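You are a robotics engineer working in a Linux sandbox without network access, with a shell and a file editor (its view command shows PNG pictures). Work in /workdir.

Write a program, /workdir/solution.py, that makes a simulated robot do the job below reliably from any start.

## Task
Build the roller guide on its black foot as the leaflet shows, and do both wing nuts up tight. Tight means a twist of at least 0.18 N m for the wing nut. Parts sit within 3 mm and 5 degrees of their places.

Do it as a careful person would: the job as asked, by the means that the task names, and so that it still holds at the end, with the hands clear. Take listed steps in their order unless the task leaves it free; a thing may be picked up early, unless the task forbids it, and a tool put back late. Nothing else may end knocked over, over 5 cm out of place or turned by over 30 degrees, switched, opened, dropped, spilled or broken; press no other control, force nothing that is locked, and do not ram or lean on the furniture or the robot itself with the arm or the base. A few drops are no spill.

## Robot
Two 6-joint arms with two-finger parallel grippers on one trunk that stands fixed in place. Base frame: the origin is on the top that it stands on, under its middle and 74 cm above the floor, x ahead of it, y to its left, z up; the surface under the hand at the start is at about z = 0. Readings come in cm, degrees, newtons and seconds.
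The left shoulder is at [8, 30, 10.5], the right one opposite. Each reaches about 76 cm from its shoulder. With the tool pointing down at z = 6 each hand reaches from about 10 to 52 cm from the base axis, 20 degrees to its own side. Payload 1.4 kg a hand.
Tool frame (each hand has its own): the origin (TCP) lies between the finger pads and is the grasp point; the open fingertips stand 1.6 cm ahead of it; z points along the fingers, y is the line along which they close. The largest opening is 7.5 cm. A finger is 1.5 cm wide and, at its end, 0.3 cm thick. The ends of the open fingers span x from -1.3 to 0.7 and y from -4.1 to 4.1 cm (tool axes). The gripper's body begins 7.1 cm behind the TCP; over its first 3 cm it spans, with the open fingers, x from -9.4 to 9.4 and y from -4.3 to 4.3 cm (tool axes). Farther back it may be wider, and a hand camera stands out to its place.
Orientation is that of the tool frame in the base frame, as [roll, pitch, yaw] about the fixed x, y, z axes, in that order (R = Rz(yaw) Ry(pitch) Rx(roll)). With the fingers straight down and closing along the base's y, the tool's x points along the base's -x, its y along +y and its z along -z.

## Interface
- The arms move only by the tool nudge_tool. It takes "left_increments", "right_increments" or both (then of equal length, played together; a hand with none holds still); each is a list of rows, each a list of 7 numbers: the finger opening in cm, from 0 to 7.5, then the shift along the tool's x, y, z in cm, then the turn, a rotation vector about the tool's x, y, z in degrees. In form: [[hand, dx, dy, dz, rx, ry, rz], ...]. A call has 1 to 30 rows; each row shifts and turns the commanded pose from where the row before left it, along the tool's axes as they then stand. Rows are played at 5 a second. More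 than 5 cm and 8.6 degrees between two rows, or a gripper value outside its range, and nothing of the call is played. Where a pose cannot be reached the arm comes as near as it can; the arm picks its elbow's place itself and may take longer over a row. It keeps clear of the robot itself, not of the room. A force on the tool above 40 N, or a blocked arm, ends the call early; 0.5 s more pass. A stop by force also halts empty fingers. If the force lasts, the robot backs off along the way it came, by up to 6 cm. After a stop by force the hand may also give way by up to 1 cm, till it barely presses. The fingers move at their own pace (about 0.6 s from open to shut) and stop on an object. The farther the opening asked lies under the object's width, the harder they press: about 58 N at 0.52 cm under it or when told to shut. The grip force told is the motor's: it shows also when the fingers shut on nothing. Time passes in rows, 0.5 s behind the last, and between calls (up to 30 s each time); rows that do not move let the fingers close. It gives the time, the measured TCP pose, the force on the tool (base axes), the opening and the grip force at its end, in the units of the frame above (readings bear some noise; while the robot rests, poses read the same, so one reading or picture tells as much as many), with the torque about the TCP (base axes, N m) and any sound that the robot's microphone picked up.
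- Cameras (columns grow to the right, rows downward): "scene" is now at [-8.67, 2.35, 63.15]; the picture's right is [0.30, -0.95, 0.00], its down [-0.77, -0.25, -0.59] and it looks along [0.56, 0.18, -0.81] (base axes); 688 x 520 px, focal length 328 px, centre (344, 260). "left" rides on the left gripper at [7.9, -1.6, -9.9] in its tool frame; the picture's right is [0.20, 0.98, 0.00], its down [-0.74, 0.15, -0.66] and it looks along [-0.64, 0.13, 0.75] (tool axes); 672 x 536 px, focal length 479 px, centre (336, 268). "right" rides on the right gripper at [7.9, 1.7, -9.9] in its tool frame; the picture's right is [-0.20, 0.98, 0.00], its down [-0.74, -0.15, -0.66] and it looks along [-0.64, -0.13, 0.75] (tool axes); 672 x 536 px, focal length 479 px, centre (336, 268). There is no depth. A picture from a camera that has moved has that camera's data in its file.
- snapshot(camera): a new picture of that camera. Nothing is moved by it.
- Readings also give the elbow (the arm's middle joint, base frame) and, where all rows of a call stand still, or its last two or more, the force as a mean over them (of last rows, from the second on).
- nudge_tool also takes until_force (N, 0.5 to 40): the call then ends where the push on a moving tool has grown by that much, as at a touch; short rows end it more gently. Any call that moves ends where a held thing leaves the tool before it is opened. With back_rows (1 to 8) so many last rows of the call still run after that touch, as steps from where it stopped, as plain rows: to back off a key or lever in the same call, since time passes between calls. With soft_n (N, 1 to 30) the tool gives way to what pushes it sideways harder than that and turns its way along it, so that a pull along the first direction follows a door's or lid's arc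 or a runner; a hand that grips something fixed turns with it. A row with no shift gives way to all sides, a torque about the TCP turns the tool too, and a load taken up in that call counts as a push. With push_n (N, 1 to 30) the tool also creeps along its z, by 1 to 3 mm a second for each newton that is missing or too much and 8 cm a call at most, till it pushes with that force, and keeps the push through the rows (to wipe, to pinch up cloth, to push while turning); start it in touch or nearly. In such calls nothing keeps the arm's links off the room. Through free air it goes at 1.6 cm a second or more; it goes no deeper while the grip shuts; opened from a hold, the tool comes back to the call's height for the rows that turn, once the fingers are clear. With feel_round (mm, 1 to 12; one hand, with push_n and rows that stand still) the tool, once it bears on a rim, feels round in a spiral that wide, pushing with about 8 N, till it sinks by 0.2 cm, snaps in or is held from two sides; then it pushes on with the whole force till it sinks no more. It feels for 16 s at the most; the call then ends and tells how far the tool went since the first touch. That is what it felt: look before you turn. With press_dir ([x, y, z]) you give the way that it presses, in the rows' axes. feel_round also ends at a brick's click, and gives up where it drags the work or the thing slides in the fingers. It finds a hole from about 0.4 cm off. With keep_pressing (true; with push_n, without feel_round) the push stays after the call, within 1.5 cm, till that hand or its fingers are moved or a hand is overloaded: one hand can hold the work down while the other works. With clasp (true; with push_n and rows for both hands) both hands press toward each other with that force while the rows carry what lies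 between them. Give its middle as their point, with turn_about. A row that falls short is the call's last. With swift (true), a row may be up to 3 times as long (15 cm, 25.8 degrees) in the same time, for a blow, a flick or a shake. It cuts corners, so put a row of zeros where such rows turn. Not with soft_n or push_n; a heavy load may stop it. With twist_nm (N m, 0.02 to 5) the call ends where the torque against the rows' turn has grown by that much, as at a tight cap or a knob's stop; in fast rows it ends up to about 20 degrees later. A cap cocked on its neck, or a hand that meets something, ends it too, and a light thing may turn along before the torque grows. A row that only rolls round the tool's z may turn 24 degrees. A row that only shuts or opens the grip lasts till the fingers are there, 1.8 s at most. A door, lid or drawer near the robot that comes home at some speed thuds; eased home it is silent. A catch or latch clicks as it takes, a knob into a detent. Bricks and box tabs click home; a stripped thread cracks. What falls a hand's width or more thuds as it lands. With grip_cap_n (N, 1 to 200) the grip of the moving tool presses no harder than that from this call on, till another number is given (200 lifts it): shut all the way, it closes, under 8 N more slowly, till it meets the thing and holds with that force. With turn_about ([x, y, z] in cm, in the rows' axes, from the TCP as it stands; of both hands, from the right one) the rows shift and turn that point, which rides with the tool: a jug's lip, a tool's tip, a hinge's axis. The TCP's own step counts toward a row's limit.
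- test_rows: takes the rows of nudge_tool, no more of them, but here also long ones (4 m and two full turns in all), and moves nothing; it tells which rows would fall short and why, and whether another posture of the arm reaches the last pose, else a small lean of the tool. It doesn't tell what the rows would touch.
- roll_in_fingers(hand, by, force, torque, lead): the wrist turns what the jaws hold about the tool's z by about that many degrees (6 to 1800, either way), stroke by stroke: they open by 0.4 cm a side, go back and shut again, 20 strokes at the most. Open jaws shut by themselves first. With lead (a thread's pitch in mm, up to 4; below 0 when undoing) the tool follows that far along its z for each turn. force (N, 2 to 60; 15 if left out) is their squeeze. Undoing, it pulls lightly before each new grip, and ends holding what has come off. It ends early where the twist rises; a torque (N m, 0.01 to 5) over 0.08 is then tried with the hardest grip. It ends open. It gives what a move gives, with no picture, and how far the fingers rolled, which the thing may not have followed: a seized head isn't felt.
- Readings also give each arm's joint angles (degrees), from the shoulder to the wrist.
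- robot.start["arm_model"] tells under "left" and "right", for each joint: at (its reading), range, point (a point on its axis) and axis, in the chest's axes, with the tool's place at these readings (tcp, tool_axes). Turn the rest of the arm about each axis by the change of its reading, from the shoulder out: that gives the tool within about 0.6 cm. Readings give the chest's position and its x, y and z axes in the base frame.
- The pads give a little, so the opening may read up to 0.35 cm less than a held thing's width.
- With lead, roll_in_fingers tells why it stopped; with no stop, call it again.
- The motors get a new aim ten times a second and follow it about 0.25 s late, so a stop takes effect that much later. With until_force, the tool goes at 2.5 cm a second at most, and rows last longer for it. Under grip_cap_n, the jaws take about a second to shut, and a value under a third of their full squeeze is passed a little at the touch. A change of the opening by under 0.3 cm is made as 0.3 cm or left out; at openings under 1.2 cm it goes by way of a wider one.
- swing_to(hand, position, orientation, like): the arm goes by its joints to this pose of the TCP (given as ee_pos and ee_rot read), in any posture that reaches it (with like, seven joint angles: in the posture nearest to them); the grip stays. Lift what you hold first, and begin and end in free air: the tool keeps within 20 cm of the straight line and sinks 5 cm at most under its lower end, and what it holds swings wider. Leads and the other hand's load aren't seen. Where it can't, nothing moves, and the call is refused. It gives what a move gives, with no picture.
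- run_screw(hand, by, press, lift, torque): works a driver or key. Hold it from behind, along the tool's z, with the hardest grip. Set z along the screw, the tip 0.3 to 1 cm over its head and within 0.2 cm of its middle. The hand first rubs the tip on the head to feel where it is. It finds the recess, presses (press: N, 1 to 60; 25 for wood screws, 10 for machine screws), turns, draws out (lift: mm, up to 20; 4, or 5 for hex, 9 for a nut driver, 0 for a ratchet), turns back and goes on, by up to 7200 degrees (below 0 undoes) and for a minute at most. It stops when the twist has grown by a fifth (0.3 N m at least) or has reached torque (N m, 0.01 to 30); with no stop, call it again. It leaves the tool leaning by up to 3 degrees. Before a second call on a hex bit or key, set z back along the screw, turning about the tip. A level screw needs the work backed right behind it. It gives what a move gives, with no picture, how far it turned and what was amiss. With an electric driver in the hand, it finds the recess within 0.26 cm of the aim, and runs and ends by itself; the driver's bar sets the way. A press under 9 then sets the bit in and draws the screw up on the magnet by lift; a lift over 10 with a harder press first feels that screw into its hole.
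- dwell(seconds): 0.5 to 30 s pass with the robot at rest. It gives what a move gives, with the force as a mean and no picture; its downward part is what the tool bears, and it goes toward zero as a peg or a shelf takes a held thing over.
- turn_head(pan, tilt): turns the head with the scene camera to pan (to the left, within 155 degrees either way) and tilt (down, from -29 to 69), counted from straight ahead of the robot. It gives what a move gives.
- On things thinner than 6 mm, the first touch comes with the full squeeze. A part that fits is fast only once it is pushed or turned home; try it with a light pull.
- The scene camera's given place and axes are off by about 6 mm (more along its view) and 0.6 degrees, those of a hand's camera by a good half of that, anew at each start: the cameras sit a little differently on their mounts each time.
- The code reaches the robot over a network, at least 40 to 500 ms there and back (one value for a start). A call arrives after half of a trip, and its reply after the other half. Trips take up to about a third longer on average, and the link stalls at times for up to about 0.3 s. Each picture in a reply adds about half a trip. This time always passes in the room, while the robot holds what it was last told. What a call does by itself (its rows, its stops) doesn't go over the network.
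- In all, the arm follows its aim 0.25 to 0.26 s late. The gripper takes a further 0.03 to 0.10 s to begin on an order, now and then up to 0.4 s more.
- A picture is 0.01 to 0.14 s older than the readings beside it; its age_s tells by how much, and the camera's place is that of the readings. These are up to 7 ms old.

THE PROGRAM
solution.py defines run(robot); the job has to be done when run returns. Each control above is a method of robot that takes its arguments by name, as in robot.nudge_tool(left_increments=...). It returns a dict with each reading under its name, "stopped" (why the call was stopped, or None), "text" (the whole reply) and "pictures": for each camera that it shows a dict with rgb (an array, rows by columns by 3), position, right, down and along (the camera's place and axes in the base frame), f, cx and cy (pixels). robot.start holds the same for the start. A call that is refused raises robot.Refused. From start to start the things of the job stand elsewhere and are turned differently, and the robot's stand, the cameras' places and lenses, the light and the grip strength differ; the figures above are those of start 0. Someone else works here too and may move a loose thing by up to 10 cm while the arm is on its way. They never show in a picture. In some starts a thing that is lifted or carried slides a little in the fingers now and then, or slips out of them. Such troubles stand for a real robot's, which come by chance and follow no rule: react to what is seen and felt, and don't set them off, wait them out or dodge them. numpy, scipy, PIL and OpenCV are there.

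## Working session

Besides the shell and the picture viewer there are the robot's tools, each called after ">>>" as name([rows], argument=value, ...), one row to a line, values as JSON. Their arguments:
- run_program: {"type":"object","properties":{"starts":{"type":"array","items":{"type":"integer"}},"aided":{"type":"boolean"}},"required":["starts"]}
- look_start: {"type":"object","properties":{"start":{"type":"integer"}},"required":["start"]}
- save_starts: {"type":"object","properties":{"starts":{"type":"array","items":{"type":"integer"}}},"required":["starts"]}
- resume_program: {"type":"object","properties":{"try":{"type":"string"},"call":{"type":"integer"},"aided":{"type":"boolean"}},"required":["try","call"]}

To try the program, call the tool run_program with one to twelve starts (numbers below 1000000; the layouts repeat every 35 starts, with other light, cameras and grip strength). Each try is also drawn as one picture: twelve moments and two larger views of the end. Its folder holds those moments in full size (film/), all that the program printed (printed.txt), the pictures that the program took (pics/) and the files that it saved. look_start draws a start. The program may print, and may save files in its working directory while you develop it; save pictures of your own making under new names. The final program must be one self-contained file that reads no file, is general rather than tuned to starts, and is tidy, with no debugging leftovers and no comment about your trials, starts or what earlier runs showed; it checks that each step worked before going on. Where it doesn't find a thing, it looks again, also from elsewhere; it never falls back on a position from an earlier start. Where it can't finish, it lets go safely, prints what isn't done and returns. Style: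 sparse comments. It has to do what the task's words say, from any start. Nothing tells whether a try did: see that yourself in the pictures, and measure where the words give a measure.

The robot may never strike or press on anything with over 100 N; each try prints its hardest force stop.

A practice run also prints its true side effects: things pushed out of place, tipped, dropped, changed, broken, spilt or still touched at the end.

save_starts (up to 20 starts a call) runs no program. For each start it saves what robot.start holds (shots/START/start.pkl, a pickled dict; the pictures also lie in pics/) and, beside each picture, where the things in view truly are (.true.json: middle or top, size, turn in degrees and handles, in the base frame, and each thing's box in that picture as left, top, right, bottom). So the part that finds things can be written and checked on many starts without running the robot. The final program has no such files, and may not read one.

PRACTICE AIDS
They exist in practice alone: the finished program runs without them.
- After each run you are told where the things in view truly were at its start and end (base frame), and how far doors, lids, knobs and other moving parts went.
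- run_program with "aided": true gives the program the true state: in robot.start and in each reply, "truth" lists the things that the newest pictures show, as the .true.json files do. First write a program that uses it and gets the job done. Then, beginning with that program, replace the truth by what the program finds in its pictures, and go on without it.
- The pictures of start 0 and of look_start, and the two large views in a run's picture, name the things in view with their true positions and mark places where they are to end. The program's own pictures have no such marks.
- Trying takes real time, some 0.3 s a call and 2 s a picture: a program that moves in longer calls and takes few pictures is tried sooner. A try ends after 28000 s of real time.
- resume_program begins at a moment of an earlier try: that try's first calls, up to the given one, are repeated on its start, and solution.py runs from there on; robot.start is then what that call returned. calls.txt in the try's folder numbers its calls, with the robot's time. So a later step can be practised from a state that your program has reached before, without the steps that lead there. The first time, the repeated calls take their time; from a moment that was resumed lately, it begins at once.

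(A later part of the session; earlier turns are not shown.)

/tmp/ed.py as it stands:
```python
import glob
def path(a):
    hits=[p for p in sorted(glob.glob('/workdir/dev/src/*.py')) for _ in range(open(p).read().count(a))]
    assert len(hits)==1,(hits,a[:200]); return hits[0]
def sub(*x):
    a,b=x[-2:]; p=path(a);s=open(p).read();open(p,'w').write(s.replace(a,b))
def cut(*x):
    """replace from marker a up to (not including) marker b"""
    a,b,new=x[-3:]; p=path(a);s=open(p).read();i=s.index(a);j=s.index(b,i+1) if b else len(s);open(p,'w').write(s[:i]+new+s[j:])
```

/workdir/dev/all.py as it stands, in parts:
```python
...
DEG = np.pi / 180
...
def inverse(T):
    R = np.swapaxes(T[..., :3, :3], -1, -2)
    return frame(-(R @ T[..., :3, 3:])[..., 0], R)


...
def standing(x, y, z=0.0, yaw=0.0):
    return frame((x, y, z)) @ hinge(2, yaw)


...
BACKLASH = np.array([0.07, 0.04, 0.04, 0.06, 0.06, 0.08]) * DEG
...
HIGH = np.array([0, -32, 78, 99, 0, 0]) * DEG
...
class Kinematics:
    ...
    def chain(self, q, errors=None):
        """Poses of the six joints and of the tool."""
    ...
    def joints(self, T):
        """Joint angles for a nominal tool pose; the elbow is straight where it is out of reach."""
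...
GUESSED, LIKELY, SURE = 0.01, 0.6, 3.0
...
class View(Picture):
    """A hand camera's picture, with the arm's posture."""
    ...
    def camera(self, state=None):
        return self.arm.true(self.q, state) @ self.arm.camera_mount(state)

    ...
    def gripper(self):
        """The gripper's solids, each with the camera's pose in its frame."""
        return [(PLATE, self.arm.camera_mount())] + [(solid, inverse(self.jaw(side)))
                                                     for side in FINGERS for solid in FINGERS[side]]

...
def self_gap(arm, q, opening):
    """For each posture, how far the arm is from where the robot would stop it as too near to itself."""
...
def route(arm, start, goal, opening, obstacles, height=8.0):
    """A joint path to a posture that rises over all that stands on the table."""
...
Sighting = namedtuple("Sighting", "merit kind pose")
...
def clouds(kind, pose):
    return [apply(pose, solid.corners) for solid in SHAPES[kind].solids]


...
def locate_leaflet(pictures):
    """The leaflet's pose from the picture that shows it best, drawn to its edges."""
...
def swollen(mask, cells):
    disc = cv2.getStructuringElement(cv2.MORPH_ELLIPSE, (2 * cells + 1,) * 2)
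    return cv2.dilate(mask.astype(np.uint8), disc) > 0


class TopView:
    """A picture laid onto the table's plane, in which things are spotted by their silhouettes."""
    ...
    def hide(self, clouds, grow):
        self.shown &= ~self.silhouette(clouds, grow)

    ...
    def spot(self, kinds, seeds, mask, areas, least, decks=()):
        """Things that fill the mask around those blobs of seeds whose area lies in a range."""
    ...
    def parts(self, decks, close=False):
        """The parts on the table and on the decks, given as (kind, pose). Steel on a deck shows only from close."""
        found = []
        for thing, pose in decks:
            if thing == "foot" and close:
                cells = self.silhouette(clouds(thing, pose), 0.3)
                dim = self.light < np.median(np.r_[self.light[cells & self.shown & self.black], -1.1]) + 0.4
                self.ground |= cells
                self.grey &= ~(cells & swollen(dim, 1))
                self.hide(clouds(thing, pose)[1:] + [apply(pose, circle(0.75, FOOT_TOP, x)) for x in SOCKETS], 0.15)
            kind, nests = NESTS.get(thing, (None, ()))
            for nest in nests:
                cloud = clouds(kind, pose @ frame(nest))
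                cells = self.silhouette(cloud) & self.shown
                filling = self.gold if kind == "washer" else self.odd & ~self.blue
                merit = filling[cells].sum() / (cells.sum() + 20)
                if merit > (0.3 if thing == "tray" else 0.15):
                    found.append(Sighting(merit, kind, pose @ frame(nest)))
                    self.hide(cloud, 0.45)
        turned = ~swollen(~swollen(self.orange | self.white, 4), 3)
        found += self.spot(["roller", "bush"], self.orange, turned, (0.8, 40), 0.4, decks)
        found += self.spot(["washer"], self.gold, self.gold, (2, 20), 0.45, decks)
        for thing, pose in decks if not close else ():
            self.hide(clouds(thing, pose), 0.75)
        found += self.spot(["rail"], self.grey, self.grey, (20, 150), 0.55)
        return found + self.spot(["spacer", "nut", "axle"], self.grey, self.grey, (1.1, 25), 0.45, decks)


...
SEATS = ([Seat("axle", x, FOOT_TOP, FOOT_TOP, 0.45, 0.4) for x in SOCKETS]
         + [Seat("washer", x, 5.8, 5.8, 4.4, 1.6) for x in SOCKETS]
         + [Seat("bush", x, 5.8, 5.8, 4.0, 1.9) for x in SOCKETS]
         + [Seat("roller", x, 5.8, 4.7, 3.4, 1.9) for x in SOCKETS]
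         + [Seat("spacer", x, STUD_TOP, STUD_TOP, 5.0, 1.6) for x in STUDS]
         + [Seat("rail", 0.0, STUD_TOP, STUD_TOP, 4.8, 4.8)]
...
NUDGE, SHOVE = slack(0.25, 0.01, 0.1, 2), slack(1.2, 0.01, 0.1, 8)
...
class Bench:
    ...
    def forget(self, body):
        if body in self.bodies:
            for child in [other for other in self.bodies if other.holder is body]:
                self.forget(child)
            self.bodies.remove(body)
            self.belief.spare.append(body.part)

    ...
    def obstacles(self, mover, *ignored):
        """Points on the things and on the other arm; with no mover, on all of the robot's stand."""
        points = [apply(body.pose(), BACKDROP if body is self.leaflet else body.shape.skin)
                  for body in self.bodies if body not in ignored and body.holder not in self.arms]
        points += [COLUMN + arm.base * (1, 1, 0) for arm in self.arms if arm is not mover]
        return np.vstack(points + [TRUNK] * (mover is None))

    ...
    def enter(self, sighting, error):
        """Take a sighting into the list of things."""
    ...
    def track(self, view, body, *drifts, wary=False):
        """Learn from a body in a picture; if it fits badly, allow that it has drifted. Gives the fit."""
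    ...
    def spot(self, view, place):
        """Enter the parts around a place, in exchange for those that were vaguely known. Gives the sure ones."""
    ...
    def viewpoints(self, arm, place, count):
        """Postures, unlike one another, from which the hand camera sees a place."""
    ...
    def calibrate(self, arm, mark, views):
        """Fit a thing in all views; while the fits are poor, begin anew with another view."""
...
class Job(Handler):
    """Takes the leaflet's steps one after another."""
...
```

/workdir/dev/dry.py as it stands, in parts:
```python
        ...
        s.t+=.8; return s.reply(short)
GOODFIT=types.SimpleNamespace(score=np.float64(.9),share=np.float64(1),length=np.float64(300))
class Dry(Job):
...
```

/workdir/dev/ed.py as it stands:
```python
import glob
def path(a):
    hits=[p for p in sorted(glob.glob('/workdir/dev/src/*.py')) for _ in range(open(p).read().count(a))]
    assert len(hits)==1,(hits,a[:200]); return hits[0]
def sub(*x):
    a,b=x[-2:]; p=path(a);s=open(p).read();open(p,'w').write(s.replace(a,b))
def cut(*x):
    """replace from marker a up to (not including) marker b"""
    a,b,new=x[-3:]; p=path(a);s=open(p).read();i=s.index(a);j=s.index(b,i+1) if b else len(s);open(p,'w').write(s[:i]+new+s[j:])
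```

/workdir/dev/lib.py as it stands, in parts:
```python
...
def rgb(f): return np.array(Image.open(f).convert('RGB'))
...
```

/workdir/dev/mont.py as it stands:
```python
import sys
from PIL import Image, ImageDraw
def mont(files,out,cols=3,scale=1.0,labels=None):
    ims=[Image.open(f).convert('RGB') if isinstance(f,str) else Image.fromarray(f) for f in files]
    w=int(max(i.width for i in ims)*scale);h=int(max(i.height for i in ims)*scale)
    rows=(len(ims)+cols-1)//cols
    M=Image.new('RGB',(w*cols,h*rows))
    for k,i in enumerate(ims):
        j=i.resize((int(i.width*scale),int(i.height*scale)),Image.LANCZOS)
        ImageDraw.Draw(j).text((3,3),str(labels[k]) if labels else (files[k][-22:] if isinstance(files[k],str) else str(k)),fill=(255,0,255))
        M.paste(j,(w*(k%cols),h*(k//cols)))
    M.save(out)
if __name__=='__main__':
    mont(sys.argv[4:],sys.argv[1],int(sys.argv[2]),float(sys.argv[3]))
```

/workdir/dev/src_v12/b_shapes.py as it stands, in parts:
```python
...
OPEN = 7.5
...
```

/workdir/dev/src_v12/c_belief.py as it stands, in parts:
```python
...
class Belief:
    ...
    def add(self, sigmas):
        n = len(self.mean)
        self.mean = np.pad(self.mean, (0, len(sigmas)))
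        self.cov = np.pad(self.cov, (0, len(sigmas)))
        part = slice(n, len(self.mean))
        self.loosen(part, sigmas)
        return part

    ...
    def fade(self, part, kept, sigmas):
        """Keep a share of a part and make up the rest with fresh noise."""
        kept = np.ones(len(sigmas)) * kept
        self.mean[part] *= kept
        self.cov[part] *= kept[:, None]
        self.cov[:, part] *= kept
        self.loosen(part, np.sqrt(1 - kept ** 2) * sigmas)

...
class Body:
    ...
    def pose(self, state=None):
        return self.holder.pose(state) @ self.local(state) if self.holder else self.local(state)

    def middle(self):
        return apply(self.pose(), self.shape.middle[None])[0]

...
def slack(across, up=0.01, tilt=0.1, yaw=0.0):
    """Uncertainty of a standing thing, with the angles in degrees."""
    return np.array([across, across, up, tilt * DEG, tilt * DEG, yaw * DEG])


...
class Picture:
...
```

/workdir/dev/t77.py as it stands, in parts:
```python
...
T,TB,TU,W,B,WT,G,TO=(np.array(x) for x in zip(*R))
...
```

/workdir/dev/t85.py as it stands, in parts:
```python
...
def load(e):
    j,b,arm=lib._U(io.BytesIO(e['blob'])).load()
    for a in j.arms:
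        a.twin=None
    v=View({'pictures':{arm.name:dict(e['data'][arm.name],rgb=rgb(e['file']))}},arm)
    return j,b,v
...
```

```bash
cd /workdir/dev; sed -n 128,158p src/b_shapes.py; sed -n 168,324p src/c_belief.py
cat > t120.py <<'E'
from lib import *
RUN='/workdir/runs/052_start128/pics/'
class R:
    start=start(128)
    class Refused(Exception): pass
j=Job(R); arm=j.arms[0]
def view(n,opening=OPEN):
    d=json.load(open(RUN+'%03d_left.json'%n)); d['rgb']=rgb(RUN+'%03d_left.png'%n)
    p=Picture(d); q=arm.joints(p.pose@inverse(arm.nominal_mount))
    arm.belief.fade(arm.lash,0,BACKLASH); arm.q=q; arm.opening=opening
    return View({'pictures':{'left':d}},arm)
pics=[]
for n in (11,13,15):
    d=json.load(open(RUN+'%03d_scene.json'%n)); d['rgb']=rgb(RUN+'%03d_scene.png'%n); pics.append(Picture(d))
j.leaflet=j.add("leaflet", locate_leaflet(pics), slack(1.2, 0.05, 0.5, 2), trust=1)
j.enter(Sighting(1,'foot',standing(31.7,19.2,0,3*DEG)),1.1)
j.calibrate(arm,j.foot,[view(n) for n in (18,20,23,25,28,30,33)])
print(j.foot.pose())
def build(xs):
    for b in list(j.bodies):
        if b not in (j.foot,j.leaflet): j.forget(b)
    j.built=[]
    for x in xs:
        b=j.add('axle',standing(x,0,0.4),slack(.06,.03,1),j.foot,SURE); b.seat=next(s for s in SEATS if s.x==x); j.built.append(b)
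if __name__=='__main__':
    ims=[]
    for n,xs in [(n,[-3.6]) for n in (82,85,87,90)]+[(n,[0,3.6]) for n in (150,155,157,160,162,164,167,202)]:
        build(xs); v=view(n); j.track(v,j.foot,NUDGE); print('---',n)
        place=j.foot.middle()*(1,1,0)
        s=j.spot(v,place); print('SURE',[(b.kind,b.middle()) for b in s])
        top = TopView(v, v.camera(), place[:2] - 17, place[:2] + 17, v.gripper())
        top.hide([cloud for body in j.built for cloud in clouds(body.kind, body.pose())], 0.3)
        sh=top.shown.copy(); top.spot=lambda *a,**k:[]; top.parts([('foot',j.foot.pose())],True)
        im=np.zeros(top.shown.shape+(3,),np.uint8); im[:]=(120,100,60)
        for m,c in((top.odd,(60,60,60)),(top.grey,(200,200,200)),(top.blue,(0,0,255)),(top.orange,(255,90,0)),(top.gold,(255,220,0)),(~top.shown,(0,60,0))): im[m]=c
        ims.append(im)
    mont(ims,'/tmp/m.png',4,1.6)
E
export OMP_NUM_THREADS=1; time python t120.py 2>&1 | grep -v "   see"
```

```text
SOCKETS, STUDS = (-3.6, 0.0, 3.6), (-6.3, 6.3)
STAND_HOLES, BOARD_PEGS, TRAY_PEGS = (-4.5, 0.0, 4.5), (-5.0, 0.0, 5.0), (-2.5, 2.5)

SHAPES = {
    "foot": Shape(
        [slab(18, 8, 0, FOOT_TOP, 0.5)]
        + [rod(0.3, FOOT_TOP - 0.2, STUD_TOP, x, chamfer=0.1, sides=20) for x in STUDS],
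        [(circle(r, FOOT_TOP, x, sides=24), 1) for x in SOCKETS for r in (0.44, 0.75)]
        + [(circle(0.35, FOOT_TOP, x, y, 12), 1) for x in (-7.9, 7.9) for y in (-2.9, 2.9)], 0.4),
    "axle": tube(0.4, 5.4, 0.1),
    "washer": tube(1.192, 0.3, 0.05),
    "bush": tube(0.7, 2.8, 0.08),
    "roller": tube(1.6, 2.6, 0.075, (0.3, 2.3)),
    "spacer": tube(0.65, 3.2, 0.04),
    "rail": Shape(
        [slab(14.8, 3.8, 0, 0.3), slab(14.4, 3.0, 0.1, 1.2, 0.6)],
        [(circle(0.45, 1.2, x, sides=20), 1) for x in SOCKETS]
        + [(circle(0.35, 1.2, x, sides=20), 1) for x in STUDS], 0.4),
    "nut": Shape([Solid(circle(0.72, 0), circle(0.58, 0.9)), wing(1), wing(-1)],
                 [(circle(0.33, 0.9, sides=20), 1)], 0.15, 0.3),
    "stand": Shape([slab(14, 4.4, 0, 2.2, 0.4)], step=0.5, spacing=0.7),
    "board": Shape([slab(15, 12, 0, 0.8)] + [rod(0.75, 0.6, 1.7, x, -3, sides=16) for x in BOARD_PEGS]
                   + [rod(0.28, 0.6, 1.8, x, 3, sides=12) for x in BOARD_PEGS], step=0.5, spacing=0.7),
    "tray": Shape([slab(10, 4.4, 0, 0.8)] + [rod(0.22, 0.6, 1.8, x, sides=12) for x in TRAY_PEGS],
                  step=0.5, spacing=0.7),
    "leaflet": Shape([Solid(leaflet(0.2))], step=1.0, spacing=1.2),
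    "jaws": Shape(finger(-1, OPEN)[:3] + finger(1, OPEN)[:3], step=0.1),
}
FINGERS = {side: finger(side, 0) for side in (-1, 1)}


        if tolerance not in self.edge_maps:
            gx, gy = self.slopes
            xx, yy, xy = (gx * gx).sum(2), (gy * gy).sum(2), (gx * gy).sum(2)
            strength = np.sqrt(np.hypot(xx - yy, 2 * xy)) / self.faint
            angle = np.arctan2(2 * xy, xx - yy) / 2
            u, v = np.meshgrid(*map(np.arange, self.size))
            here, step = np.dstack([u, v]), np.dstack([np.cos(angle), np.sin(angle)])
            crest = (strength > 1.2) & (strength >= np.maximum(sample(strength, here + step),
                                                               sample(strength, here - step)))
            maps = []
            for k in range(8):
                edges = crest & (np.abs(wrap(angle - k * np.pi / 8, np.pi)) < 0.3)
                maps.append(cv2.distanceTransform((~edges).astype(np.uint8), cv2.DIST_L2, 3))
            for t in SEARCH_TOLERANCES:
                near = np.exp(-np.square(np.minimum(maps, 50) / t))
                self.edge_maps[t] = near - 0.5 * near.mean(0)
        return self.edge_maps[tolerance]

    def on_plane(self, pixels, height):
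        """Where rays meet a level plane, going by the camera's given pose."""
        rays = self.rays(pixels) @ self.pose[:3, :3].T
        return self.pose[:3, 3] + rays * (height - self.pose[2, 3]) / np.minimum(rays[..., 2:], -0.01)

    def project(self, points):
        """Pixels of points in the camera's frame."""
        return self.centre + self.focal * points[..., :2] / np.maximum(points[..., 2:], 0.5)

    def rays(self, pixels):
        flat = (np.asarray(pixels) - self.centre) / self.focal
        return np.concatenate([flat, np.ones_like(flat[..., :1])], -1)

    def inside(self, pixels, margin=3):
        return np.all((pixels > margin) & (pixels < self.size - 1 - margin), -1)

    def contrast(self, pixels, normals):
        """Strength of an edge across each normal, 1 being just noticeable."""
        gx, gy = (sample(slope, pixels) for slope in self.slopes)
        nx, ny = normals[..., :1], normals[..., 1:]
        across, along = norm(gx * nx + gy * ny), norm(gy * nx - gx * ny)
        return np.maximum(across - 0.8 * along, 0) / sample(self.faint, pixels)

    def find_edges(self, outline, reach, tint=None):
        """Distance along each normal to the likeliest edge, and its strength. At a border the tint should end."""
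        steps, normals = np.arange(-reach - 1, reach + 1.01, 0.5), outline.normals[:, None]
        lines = outline.pixels[:, None] + normals * steps[:, None]
        strength = sum(self.contrast(lines + k * normals[..., ::-1] * (1, -1), normals) for k in (-1, 0, 1)) / 3
        a, b, c = strength[:, :-2], strength[:, 1:-1], strength[:, 2:]
        merit = np.sqrt(b) * np.exp(-(steps[1:-1] / reach) ** 2) * (b > a) * (b >= c)
        if tint is not None:
            drop = sample(tint, lines - 2 * normals) - sample(tint, lines + 2 * normals)
            merit *= 1 + 4 * outline.border[:, None] * drop[:, 1:-1].clip(0)
        best = np.arange(len(lines)), merit.argmax(1)
        a, b, c = a[best], b[best], c[best]
        distance = steps[1:-1][best[1]] + 0.25 * (a - c) / np.minimum(a - 2 * b + c, -1e-6)
        return distance.clip(-reach - 1, reach + 1), b * (merit[best] > 0)


class Outline:
    """What the camera can see of a shape at a pose in the camera's frame."""

    def __init__(self, picture, shape, pose, screens):
        self.picture = picture
        points, spans, outward, plain, border = shape.outline(inverse(pose)[:3, 3])
        seen = apply(pose, points)
        pixels = picture.project(seen)
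        along = picture.project(apply(pose, points + 0.01 * spans)) - pixels
        weights = 100 * norm(along) * plain
        shown = picture.inside(pixels) & (seen[:, 2] > 2)
        for solid, to_solid in screens:
            shown[shown] = ~solid.hides(apply(to_solid, seen[shown]), to_solid[:3, 3], 0.03)
        self.share = weights[shown].sum() / max(weights.sum(), 1e-9)
        normals = unit(along)[:, ::-1] * (1, -1)
        out = picture.project(apply(pose, points + 0.01 * outward)) - pixels
        normals *= np.where((normals * out).sum(1) < 0, -1, 1)[:, None]
        self.points, self.spans, self.pixels = points[shown], spans[shown], pixels[shown]
        self.normals, self.weights, self.border = normals[shown], weights[shown], border[shown]
        self.length = self.weights.sum()

    def offsets(self, poses):
        moved = self.picture.project(apply(poses, self.points)) - self.pixels
        return (moved * self.normals).sum(-1)

    def agreement(self):
        distance, strength = self.picture.find_edges(self, 2.0)
        hit = np.exp(-(distance / 1.6) ** 2) * np.clip(strength - 0.3, 0, 1)
        return hit @ self.weights / self.length


def search(picture, shape, expected, cov, tint, rng, count=4000):
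    """The likeliest poses, with their merits, among those that a covariance allows."""
    outline = Outline(picture, shape, expected, [])
    if outline.length < 30:
        return []
    chosen = np.searchsorted(np.cumsum(outline.weights), (np.arange(64) + 0.5) / 64 * outline.length)
    points, spans = outline.points[chosen], outline.spans[chosen]
    inner = shape.skin[rng.integers(len(shape.skin), size=16)]
    values, vectors = np.linalg.eigh(cov)
    root = vectors * np.sqrt(values.clip(0))
    J = outline.offsets(expected @ small(1e-3 * root.T)).T[chosen] / 1e-3
    _, motions, basis = np.linalg.svd(J / 8, full_matrices=False)
    root = root @ basis.T
    tries = 1.4 * rng.standard_normal((count, 6)) * (motions > 1)
    for tolerance in SEARCH_TOLERANCES:
        poses = expected @ small(tries @ root.T)
        pixels = picture.project(apply(poses, points))
        along = picture.project(apply(poses, points + spans)) - pixels
        bins = np.round(np.arctan2(along[..., 0], -along[..., 1]) / np.pi * 8).astype(int) % 8
        u, v = np.moveaxis(pixels.round().clip(0, picture.size - 1).astype(int), -1, 0)
        edges = np.where(picture.inside(pixels), picture.edge_map(tolerance)[bins, v, u], 0.2).mean(1)
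        colour = sample(tint, picture.project(apply(poses, inner))).mean(1)
        merits = edges * (0.3 + np.minimum(colour, 0.7)) - 0.004 * (tries ** 2).sum(1)
        order = np.argsort(-merits)
        best = []
        while len(order) and len(best) < 16:
            best.append(order[0])
            order = order[norm((tries[order] - tries[order[0]]) * motions) > tolerance]
        jitter = np.minimum(0.6 * tolerance / (motions + 1e-6), 0.7) * (motions > 0.5)
        tries = np.repeat(tries[best], count // 64, 0)
        tries += jitter * rng.standard_normal(tries.shape)
    return [(merits[i], poses[i]) for i in best[:3]]


class Fit:
    """A shape's pose in the camera's frame, drawn from a guess toward the picture's edges."""

    def __init__(self, picture, shape, expected, cov, screens, guess=None, tint=None, reaches=(5, 3, 2)):
        shift = np.zeros(6) if guess is None else gap(guess, expected)
        self.pose, self.score, self.length, self.share, self.surprise = expected, 0.0, 0.0, 0.0, 0.0
        steps = small(1e-4 * np.eye(6))
        for reach in reaches:
            pose = expected @ small(shift)
            outline = Outline(picture, shape, pose, screens)
            if outline.length < 30:
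                return
            distance, strength = picture.find_edges(outline, reach, tint)
            trust = outline.weights * np.clip(strength / 2 - 0.25, 0, 1)
            trust *= min(1 / 6, 120 / outline.length) / max(0.7, reach / 4) ** 2
            # A seventh unknown lets the whole outline swell, as blur and glare make it do.
            J = np.c_[outline.offsets(pose @ steps).T / 1e-4, np.ones(len(trust))]
            wanted = distance + J[:, :6] @ shift
            wide = np.diag(np.full(7, 0.3 ** 2))
            wide[:6, :6] = cov
            answer = np.r_[shift, 0]
            for scale in (reach / 1.5, reach / 2.5, reach / 3.5):
                weights = trust / (1 + ((wanted - J @ answer) / scale) ** 2)
                info = J.T @ (J * weights[:, None])
                answer = wide @ np.linalg.solve(np.eye(7) + info @ wide, J.T @ (weights * wanted))
            shift = answer[:6]
        self.pose = expected @ small(shift)
        self.information = info[:6, :6] - np.outer(info[6, :6], info[6, :6]) / (info[6, 6] + 0.3 ** -2)
        self.pull = J[:, :6].T @ (weights * (wanted - J @ answer))
        self.surprise = np.sqrt(max(shift @ self.pull, 0))
        outline = Outline(picture, shape, self.pose, screens)
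        self.length, self.share = outline.length, outline.share
        self.score = outline.agreement() if outline.length >= 30 else 0.0


calibrated 0 0.91
[[-0.999  0.039 -0.    31.476]
 [-0.039 -0.999  0.    19.117]
 [-0.     0.     1.     0.   ]
 [ 0.     0.     0.     1.   ]]
--- 82
SURE []
--- 85
spotted spacer [19.115 21.08   1.6  ] 0.61 0.89/142/0.3
SURE [('spacer', array([18.993, 21.071,  1.6  ]))]
--- 87
   rival 0 True 0.87 against 0.87
   rival 1.60 True 0.53 against 0.87
   rival 0 True 0.87 against 0.87
   rival 1.60 True 0.53 against 0.87
spotted spacer [19.079 21.103  1.6  ] 0.60 0.87/206/0.1
SURE [('spacer', array([19.006, 21.103,  1.6  ]))]
--- 90
   rival 0 False 0.59 against 0.56
   rival 0 True 0.50 against 0.56
   rival 0 False 0.59 against 0.56
spotted nut [23.257  8.233  0.534] 0.45 0.59/159/1.4
spotted spacer [19.02  21.132  1.6  ] 0.85 0.97/186/0.2
SURE [('spacer', array([19.024, 21.111,  1.6  ]))]
--- 150
spotted spacer [19.133 21.093  1.6  ] 0.68 0.90/164/0.3
SURE [('spacer', array([19.056, 21.087,  1.6  ]))]
--- 155
   rival 0 True 0.00 against 0.46
   rival 1.60 True 0.33 against 0.46
   rival 0 True 0.12 against 0.46
   rival 1.60 True 0.31 against 0.46
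spotted nut [23.477 18.157  2.44 ] 0.48 0.35/119/2.6
   rival 0 False 0.79 against 0.79
   rival 1.60 False 0.73 against 0.79
   rival 0 True 0.91 against 0.79
   rival 1.60 True 0.67 against 0.91
   rival 0 False 0.79 against 0.91
   rival 1.60 False 0.73 against 0.91
spotted spacer [18.718 20.914  0.65 ] 0.80 0.91/142/0.6
SURE [('spacer', array([18.989, 21.067,  1.6  ]))]
--- 157
spotted spacer [18.948 21.081  1.6  ] 0.81 0.97/185/0.2
SURE [('spacer', array([18.959, 21.052,  1.6  ]))]
--- 160
   rival 0 True 0.51 against 0.50
   rival 0 True 0.39 against 0.50
spotted nut [31.55   5.088  0.84 ] 0.70 0.41/180/2.3
SURE []
--- 162
spotted bush [45.204 25.471  1.4  ] 0.91 0.94/163/0.1
   rival 0 True 0.48 against 0.49
   rival 0 True 0.49 against 0.49
spotted nut [23.229  8.257  0.84 ] 0.53 0.52/227/0.5
   rival 0 False 0.00 against 0.53
   rival 1.60 False 0.53 against 0.53
   rival 0 False 0.00 against 0.53
   rival 1.60 False 0.48 against 0.53
spotted axle [23.4   18.239  2.   ] 0.69 0.53/220/0.8
   rival 0 False 0.52 against 0.66
   rival 1.60 False 0.63 against 0.66
   rival 0 False 0.53 against 0.66
   rival 1.60 False 0.69 against 0.66
spotted axle [37.383 24.29   0.4  ] 0.50 0.64/268/1.2
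SURE [('bush', array([45.154, 25.472,  1.4  ]))]
--- 164
   rival 0 True 0.38 against 0.39
   rival 0 True 0.38 against 0.39
spotted roller [45.235 26.415  1.3  ] 0.63 0.36/290/0.9
SURE []
--- 167
SURE []
--- 202
SURE []
real	0m20.205s
user	0m19.704s
sys	0m0.418s
```

View /tmp/m.png

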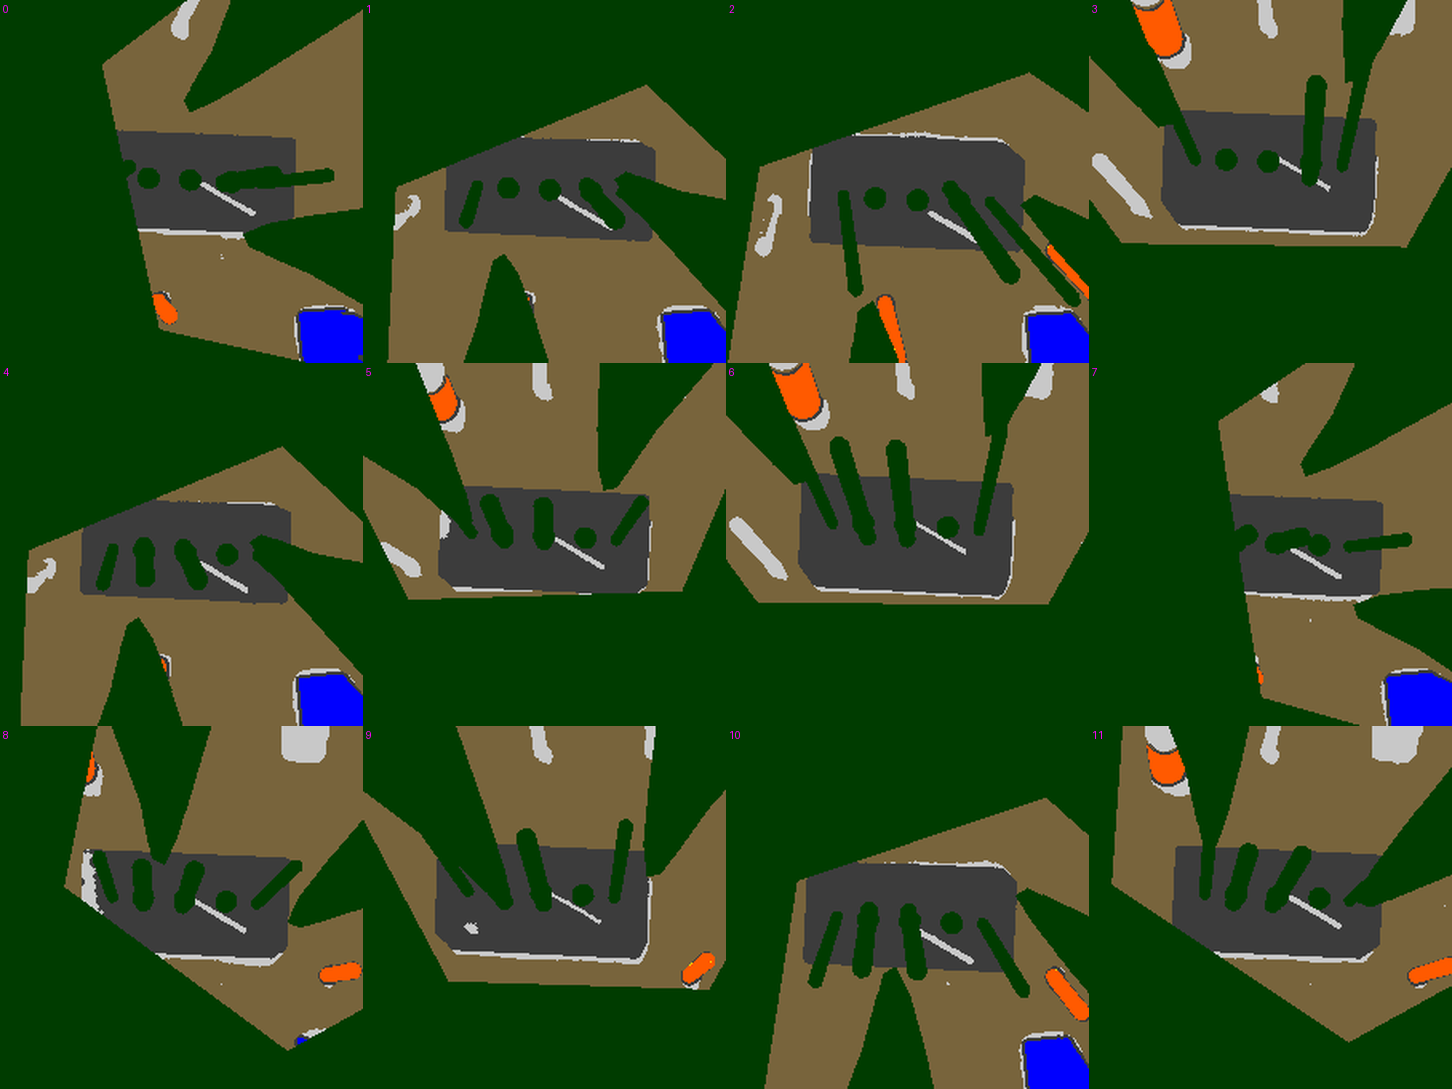

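```bash
cd /workdir/dev; python - <<'E'
from ed import *
sub("""                self.grey &= ~(cells & swollen(dim, 1))
""","""                self.grey &= ~cells | swollen(~swollen(dim, 1), 1)
                self.shown &= ~(cells & swollen(~cells, 4))
""")
E
export OMP_NUM_THREADS=1; python t120.py 2>&1 | grep -v "   see\|rival"; cd /workdir; P=runs/052_start128/pics; python dev/mont.py /tmp/m2.png 6 0.42 $(for n in 275 277 279 282 285 368 372 383 385 387 389 392 395 397 399 403 405 408 411 415 417 419 423 425 436 438 454 483 485 487 490 492 567 570 572 575; do echo $P/${n}_left.png; done)
```

```text
calibrated 0 0.91
[[-0.999  0.039 -0.    31.476]
 [-0.039 -0.999  0.    19.117]
 [-0.     0.     1.     0.   ]
 [ 0.     0.     0.     1.   ]]
--- 82
spotted axle [34.338 20.686  2.   ] 0.56 0.97/249/0.6
spotted axle [31.406 23.575  0.4  ] 0.52 0.67/306/0.3
spotted nut [36.098 23.956  0.84 ] 0.59 0.45/151/2.1
SURE [('axle', array([34.43 , 20.614,  1.999]))]
--- 85
spotted axle [33.84  20.398  2.   ] 0.58 0.95/232/0.9
spotted spacer [19.187 20.891  1.6  ] 0.60 0.88/142/0.6
SURE [('axle', array([34.364, 20.517,  2.   ])), ('spacer', array([18.888, 20.763,  1.6  ]))]
--- 87
spotted spacer [18.968 20.778  1.6  ] 0.60 0.87/206/0.2
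spotted axle [34.861 20.829  2.   ] 0.54 0.94/144/1.0
SURE [('spacer', array([18.941, 20.883,  1.6  ])), ('axle', array([34.458, 20.624,  2.   ]))]
--- 90
spotted nut [23.485  8.008  0.534] 0.47 0.59/159/0.9
spotted spacer [18.954 20.911  1.6  ] 0.85 0.97/186/0.2
SURE [('spacer', array([18.959, 20.891,  1.6  ]))]
--- 150
spotted spacer [19.066 20.864  1.6  ] 0.68 0.90/160/0.3
spotted axle [34.279 20.642  2.   ] 0.61 0.98/211/0.7
SURE [('spacer', array([18.947, 20.893,  1.6  ])), ('axle', array([34.421, 20.654,  2.   ]))]
--- 155
spotted nut [23.1   18.199  2.44 ] 0.53 0.16/277/0.1
spotted axle [34.259 20.392  2.   ] 0.57 0.90/323/0.8
spotted spacer [19.236 21.191  1.6  ] 0.83 0.89/142/0.6
SURE [('axle', array([34.473, 20.609,  1.999])), ('spacer', array([18.975, 20.896,  1.6  ]))]
--- 157
spotted spacer [18.933 20.878  1.6  ] 0.83 0.97/185/0.2
SURE [('spacer', array([18.946, 20.878,  1.6  ]))]
--- 160
spotted nut [31.388  5.027  0.84 ] 0.70 0.47/145/1.1
spotted axle [34.498 20.465  2.   ] 0.61 0.99/237/0.8
spotted axle [37.284 23.658  0.4  ] 0.49 0.78/118/0.2
spotted nut [31.819 23.457  0.84 ] 0.49 0.41/176/1.4
SURE [('axle', array([34.463, 20.549,  1.999]))]
--- 162
spotted bush [45.202 25.238  1.4  ] 0.92 0.94/163/0.1
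spotted nut [23.227  8.312  0.84 ] 0.52 0.43/232/0.4
spotted spacer [23.467 18.142  2.25 ] 0.75 0.54/210/1.7
spotted axle [34.517 20.448  2.   ] 0.60 0.83/285/0.7
spotted axle [37.38 23.91  0.4 ] 0.63 0.58/136/1.2
spotted axle [31.349 23.322  0.4  ] 0.50 0.71/134/0.7
SURE [('bush', array([45.186, 25.189,  1.4  ])), ('axle', array([34.453, 20.493,  1.999]))]
--- 164
spotted roller [45.353 25.746  1.6  ] 0.64 0.39/298/1.7
spotted axle [30.778 23.431  0.4  ] 0.57 0.96/131/1.4
spotted axle [37.97  23.871  0.4  ] 0.54 0.94/146/1.6
SURE []
--- 167
spotted axle [34.309 20.649  2.   ] 0.62 0.94/214/0.8
SURE [('axle', array([34.463, 20.606,  2.   ]))]
--- 202
spotted axle [34.476 20.257  2.   ] 0.54 0.81/259/1.1
spotted axle [29.642 23.389  0.4  ] 0.58 0.68/282/0.3
spotted axle [37.435 23.683  0.4  ] 0.54 0.99/99/1.3
SURE [('axle', array([34.342, 20.778,  2.   ]))]
```

View /tmp/m2.png

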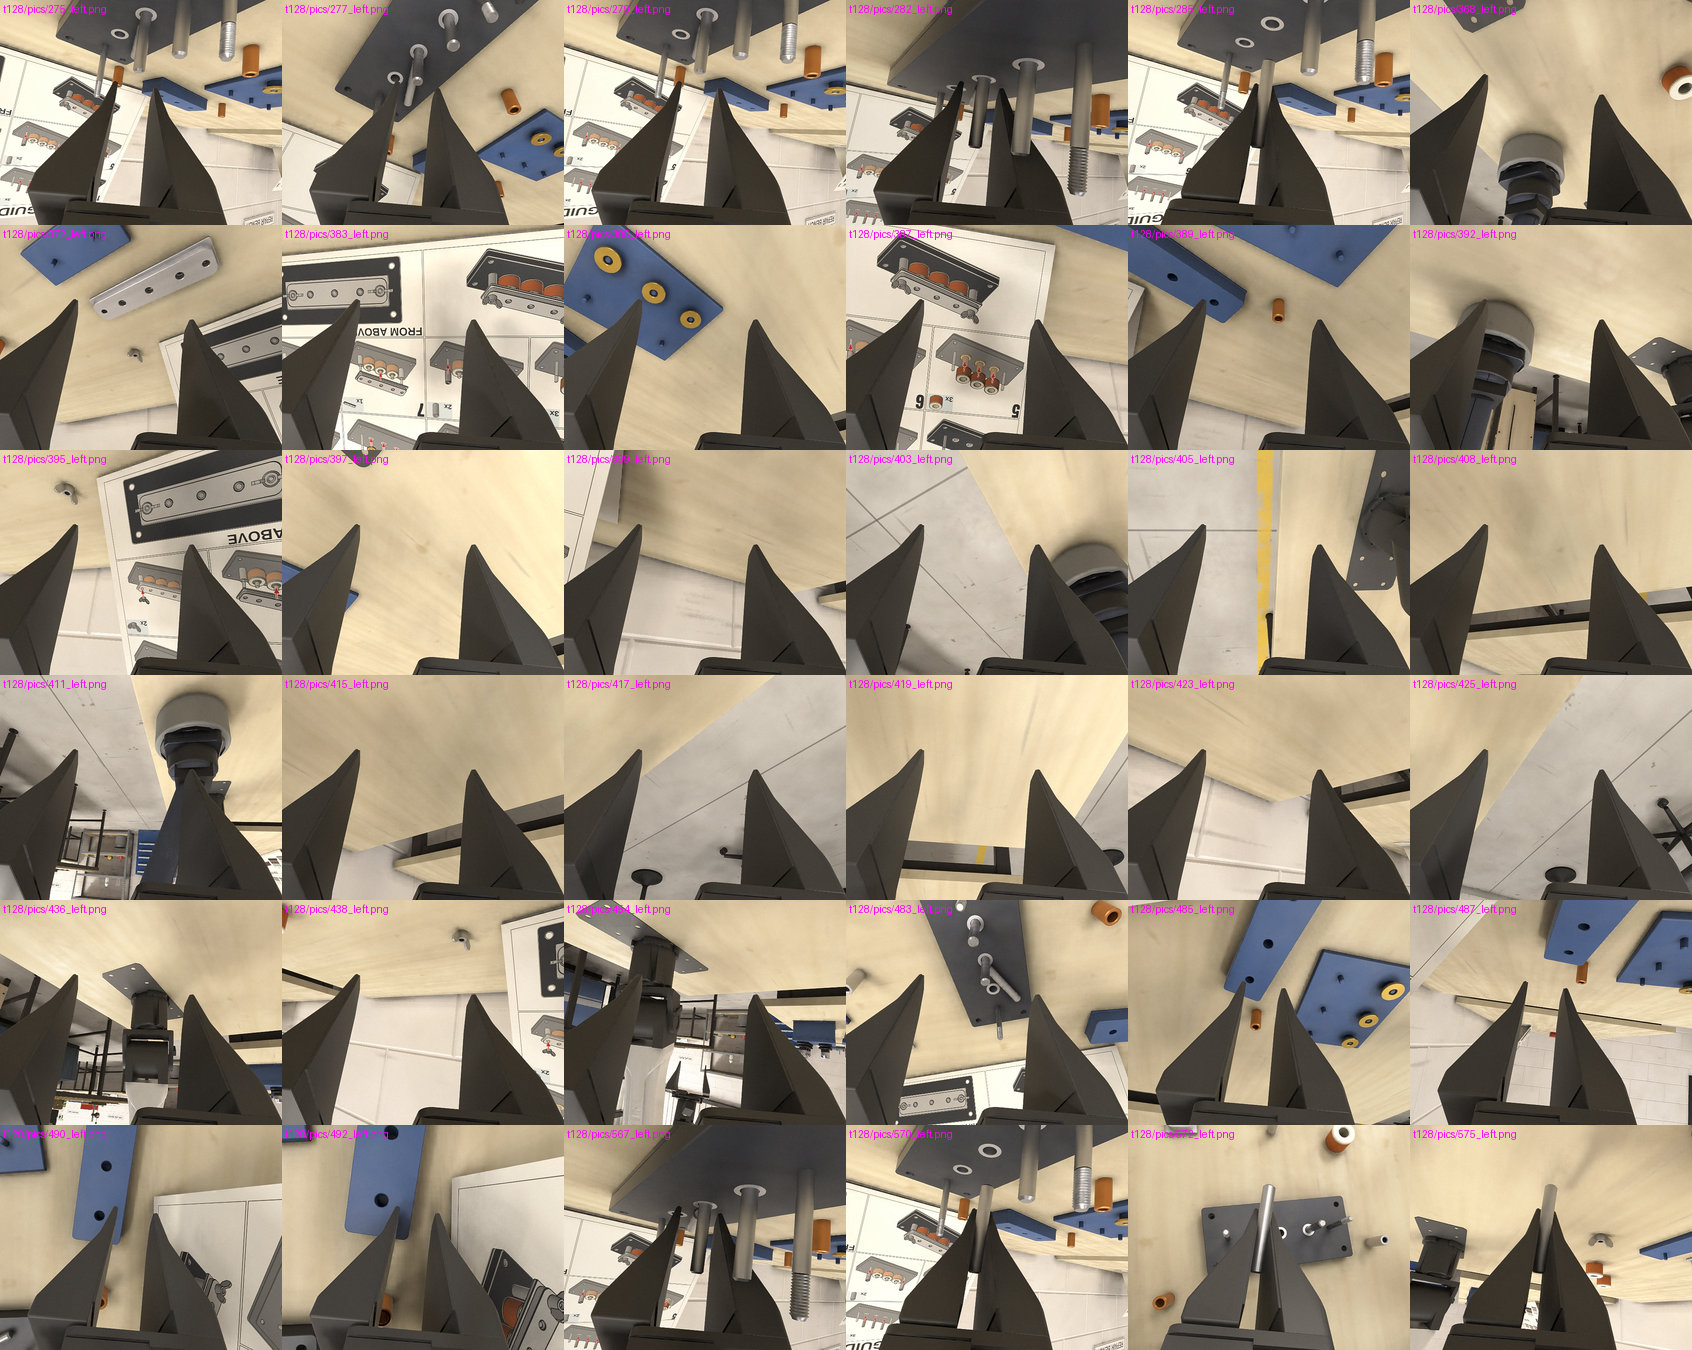

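```bash
cd /workdir/dev; cat > t121.py <<'E'
from lib import *
RUN='/workdir/runs/052_start126/pics/'
class R:
    start=start(126)
    class Refused(Exception): pass
j=Job(R); arm=j.arms[1]
for n in (509,512,514,517,519):
    d=json.load(open(RUN+'%03d_right.json'%n)); d['rgb']=rgb(RUN+'%03d_right.png'%n)
    q=arm.joints(Picture(d).pose@inverse(arm.nominal_mount)); c=arm.chain(q)
    print(n,(q/DEG).round(),[T[:3,3].round() for T in c[2:]],self_gap(arm,q[None],OPEN))
j.foot=j.add('foot',standing(18.8,22.5,0,92*DEG),slack(.1),trust=SURE)
for a in j.arms:
  for place in ((18.8,22.5,3.4),(12.6,10,3.4),(14,-2,1),(9,-12,1),(-8,13,0),(-8,-4,0),(9,-4,0)):
    qs=list(j.viewpoints(a,np.array(place),5))
    print(a.name,place,[(int(q[0]/DEG),a.chain(q)[4][:3,3].round()[:2],round(route(a,q,np.r_[q[0]*0,HIGH[1:]],OPEN,j.obstacles(a))[1],1)) for q in qs])
E
export OMP_NUM_THREADS=1; python t121.py 2>&1 | sed 's/np.float64//g; s/array//g'
```

```text
509 [75. 12. 88. 42. -3.  0.] [([  8., -23.,  36.]), ([14.,  1., 32.]), ([16.,  6., 26.]), ([16.,  6., 26.]), ([17., 12., 10.])] [7.624]
512 [75. 22. 58. 78. -2.  1.] [([  9., -19.,  35.]), ([15.,  5., 40.]), ([16.,  8., 33.]), ([16.,  8., 33.]), ([16., 11., 16.])] [11.064]
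514 [ 59.  31.  59.  70. -37. -54.] [([ 14., -17.,  33.]), ([27.,  5., 33.]), ([29.,  7., 26.]), ([29.,  7., 26.]), ([24., 13., 10.])] [13.559]
517 [ 66.  47.  24.  97. -23. -52.] [([ 15., -11.,  29.]), ([25., 11., 37.]), ([25., 12., 30.]), ([25., 12., 30.]), ([23., 15., 13.])] [12.387]
519 [105.  28.  53.  88.  36.  70.] [([  2., -16.,  34.]), ([-4.,  8., 38.]), ([-4.,  9., 31.]), ([-4.,  9., 31.]), ([ 2., 13., 15.])] [2.683]
left (18.8, 22.5, 3.4) [(-24, ([22., 23.]), (2.0)), (-31, ([27., 17.]), (2.9)), (8, ([29., 33.]), (2.1)), (-39, ([19., 19.]), (2.0)), (-19, ([21., 25.]), (1.9))]
left (12.6, 10, 3.4) [(-73, ([13.,  7.]), (3.3)), (-76, ([11.,  9.]), (5.9)), (-68, ([14.,  9.]), (3.7)), (-62, ([15., 13.]), (4.1)), (-123, ([-3., 17.]), (1.9))]
left (14, -2, 1) [(-77, ([13., -4.]), (3.6)), (-75, ([15., -4.]), (2.1)), (-78, ([12., -3.]), (3.8)), (-73, ([15., -3.]), (4.1)), (-69, ([17.,  0.]), (3.7))]
left (9, -12, 1) [(-87, ([ 8., -9.]), (2.8)), (-80, ([12., -6.]), (5.9)), (-83, ([11., -9.]), (3.5)), (-69, ([17., -0.]), (5.1)), (-81, ([ 12., -10.]), (3.5))]
left (-8, 13, 0) [(-131, ([-10.,  13.]), (-0.6)), (-128, ([-9., 12.]), (-1.3)), (-133, ([-9., 14.]), (0.1)), (-133, ([-9., 15.]), (0.6)), (-138, ([-11.,  15.]), (-0.3))]
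left (-8, -4, 0) [(-120, ([-3., 15.]), (1.9)), (-81, ([9., 6.]), (2.7)), (-62, ([17.,  9.]), (3.1)), (-145, ([-18.,  13.]), (-1.3)), (-161, ([-21.,  21.]), (0.0))]
left (9, -4, 0) [(-79, ([12., -2.]), (2.7)), (-72, ([17., -6.]), (3.9)), (-77, ([12.,  2.]), (3.3)), (-83, ([ 9., -2.]), (3.4)), (-94, ([ 5., 16.]), (3.2))]
right (18.8, 22.5, 3.4) [(77, ([14.,  6.]), (2.3)), (78, ([14.,  9.]), (7.1)), (64, ([25.,  9.]), (7.1)), (67, ([24., 13.]), (3.7)), (60, ([27.,  8.]), (2.5))]
right (12.6, 10, 3.4) [(81, ([12.,  9.]), (3.3)), (77, ([14.,  7.]), (6.5)), (58, ([22., -4.]), (2.5)), (70, ([19.,  7.]), (2.3)), (91, ([ 5., 10.]), (2.2))]
right (14, -2, 1) [(75, ([14., -0.]), (4.4)), (73, ([15., -1.]), (3.4)), (70, ([15., -5.]), (4.3)), (71, ([16., -1.]), (2.5)), (52, ([23., -7.]), (3.0))]
right (9, -12, 1) [(83, ([  8., -10.]), (2.0)), (79, ([ 10., -10.]), (4.1)), (85, ([  7., -11.]), (3.4)), (69, ([ 12., -14.]), (3.8)), (91, ([  6., -11.]), (2.7))]
right (-8, 13, 0) [(70, ([16., -2.]), (2.3)), (84, ([9., 2.]), (0.3)), (146, ([-23., -11.]), (-5.4))]
right (-8, -4, 0) [(147, ([-14., -17.]), (-0.2)), (123, ([ -2., -17.]), (0.6)), (134, ([-16.,  -8.]), (-3.4)), (131, ([ -1., -23.]), (1.8))]
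right (9, -4, 0) [(78, ([10., -7.]), (3.0)), (86, ([ 7., -5.]), (1.7)), (67, ([18., -3.]), (3.3)), (86, ([ 7., -4.]), (1.9)), (75, ([12., -6.]), (3.3))]
```

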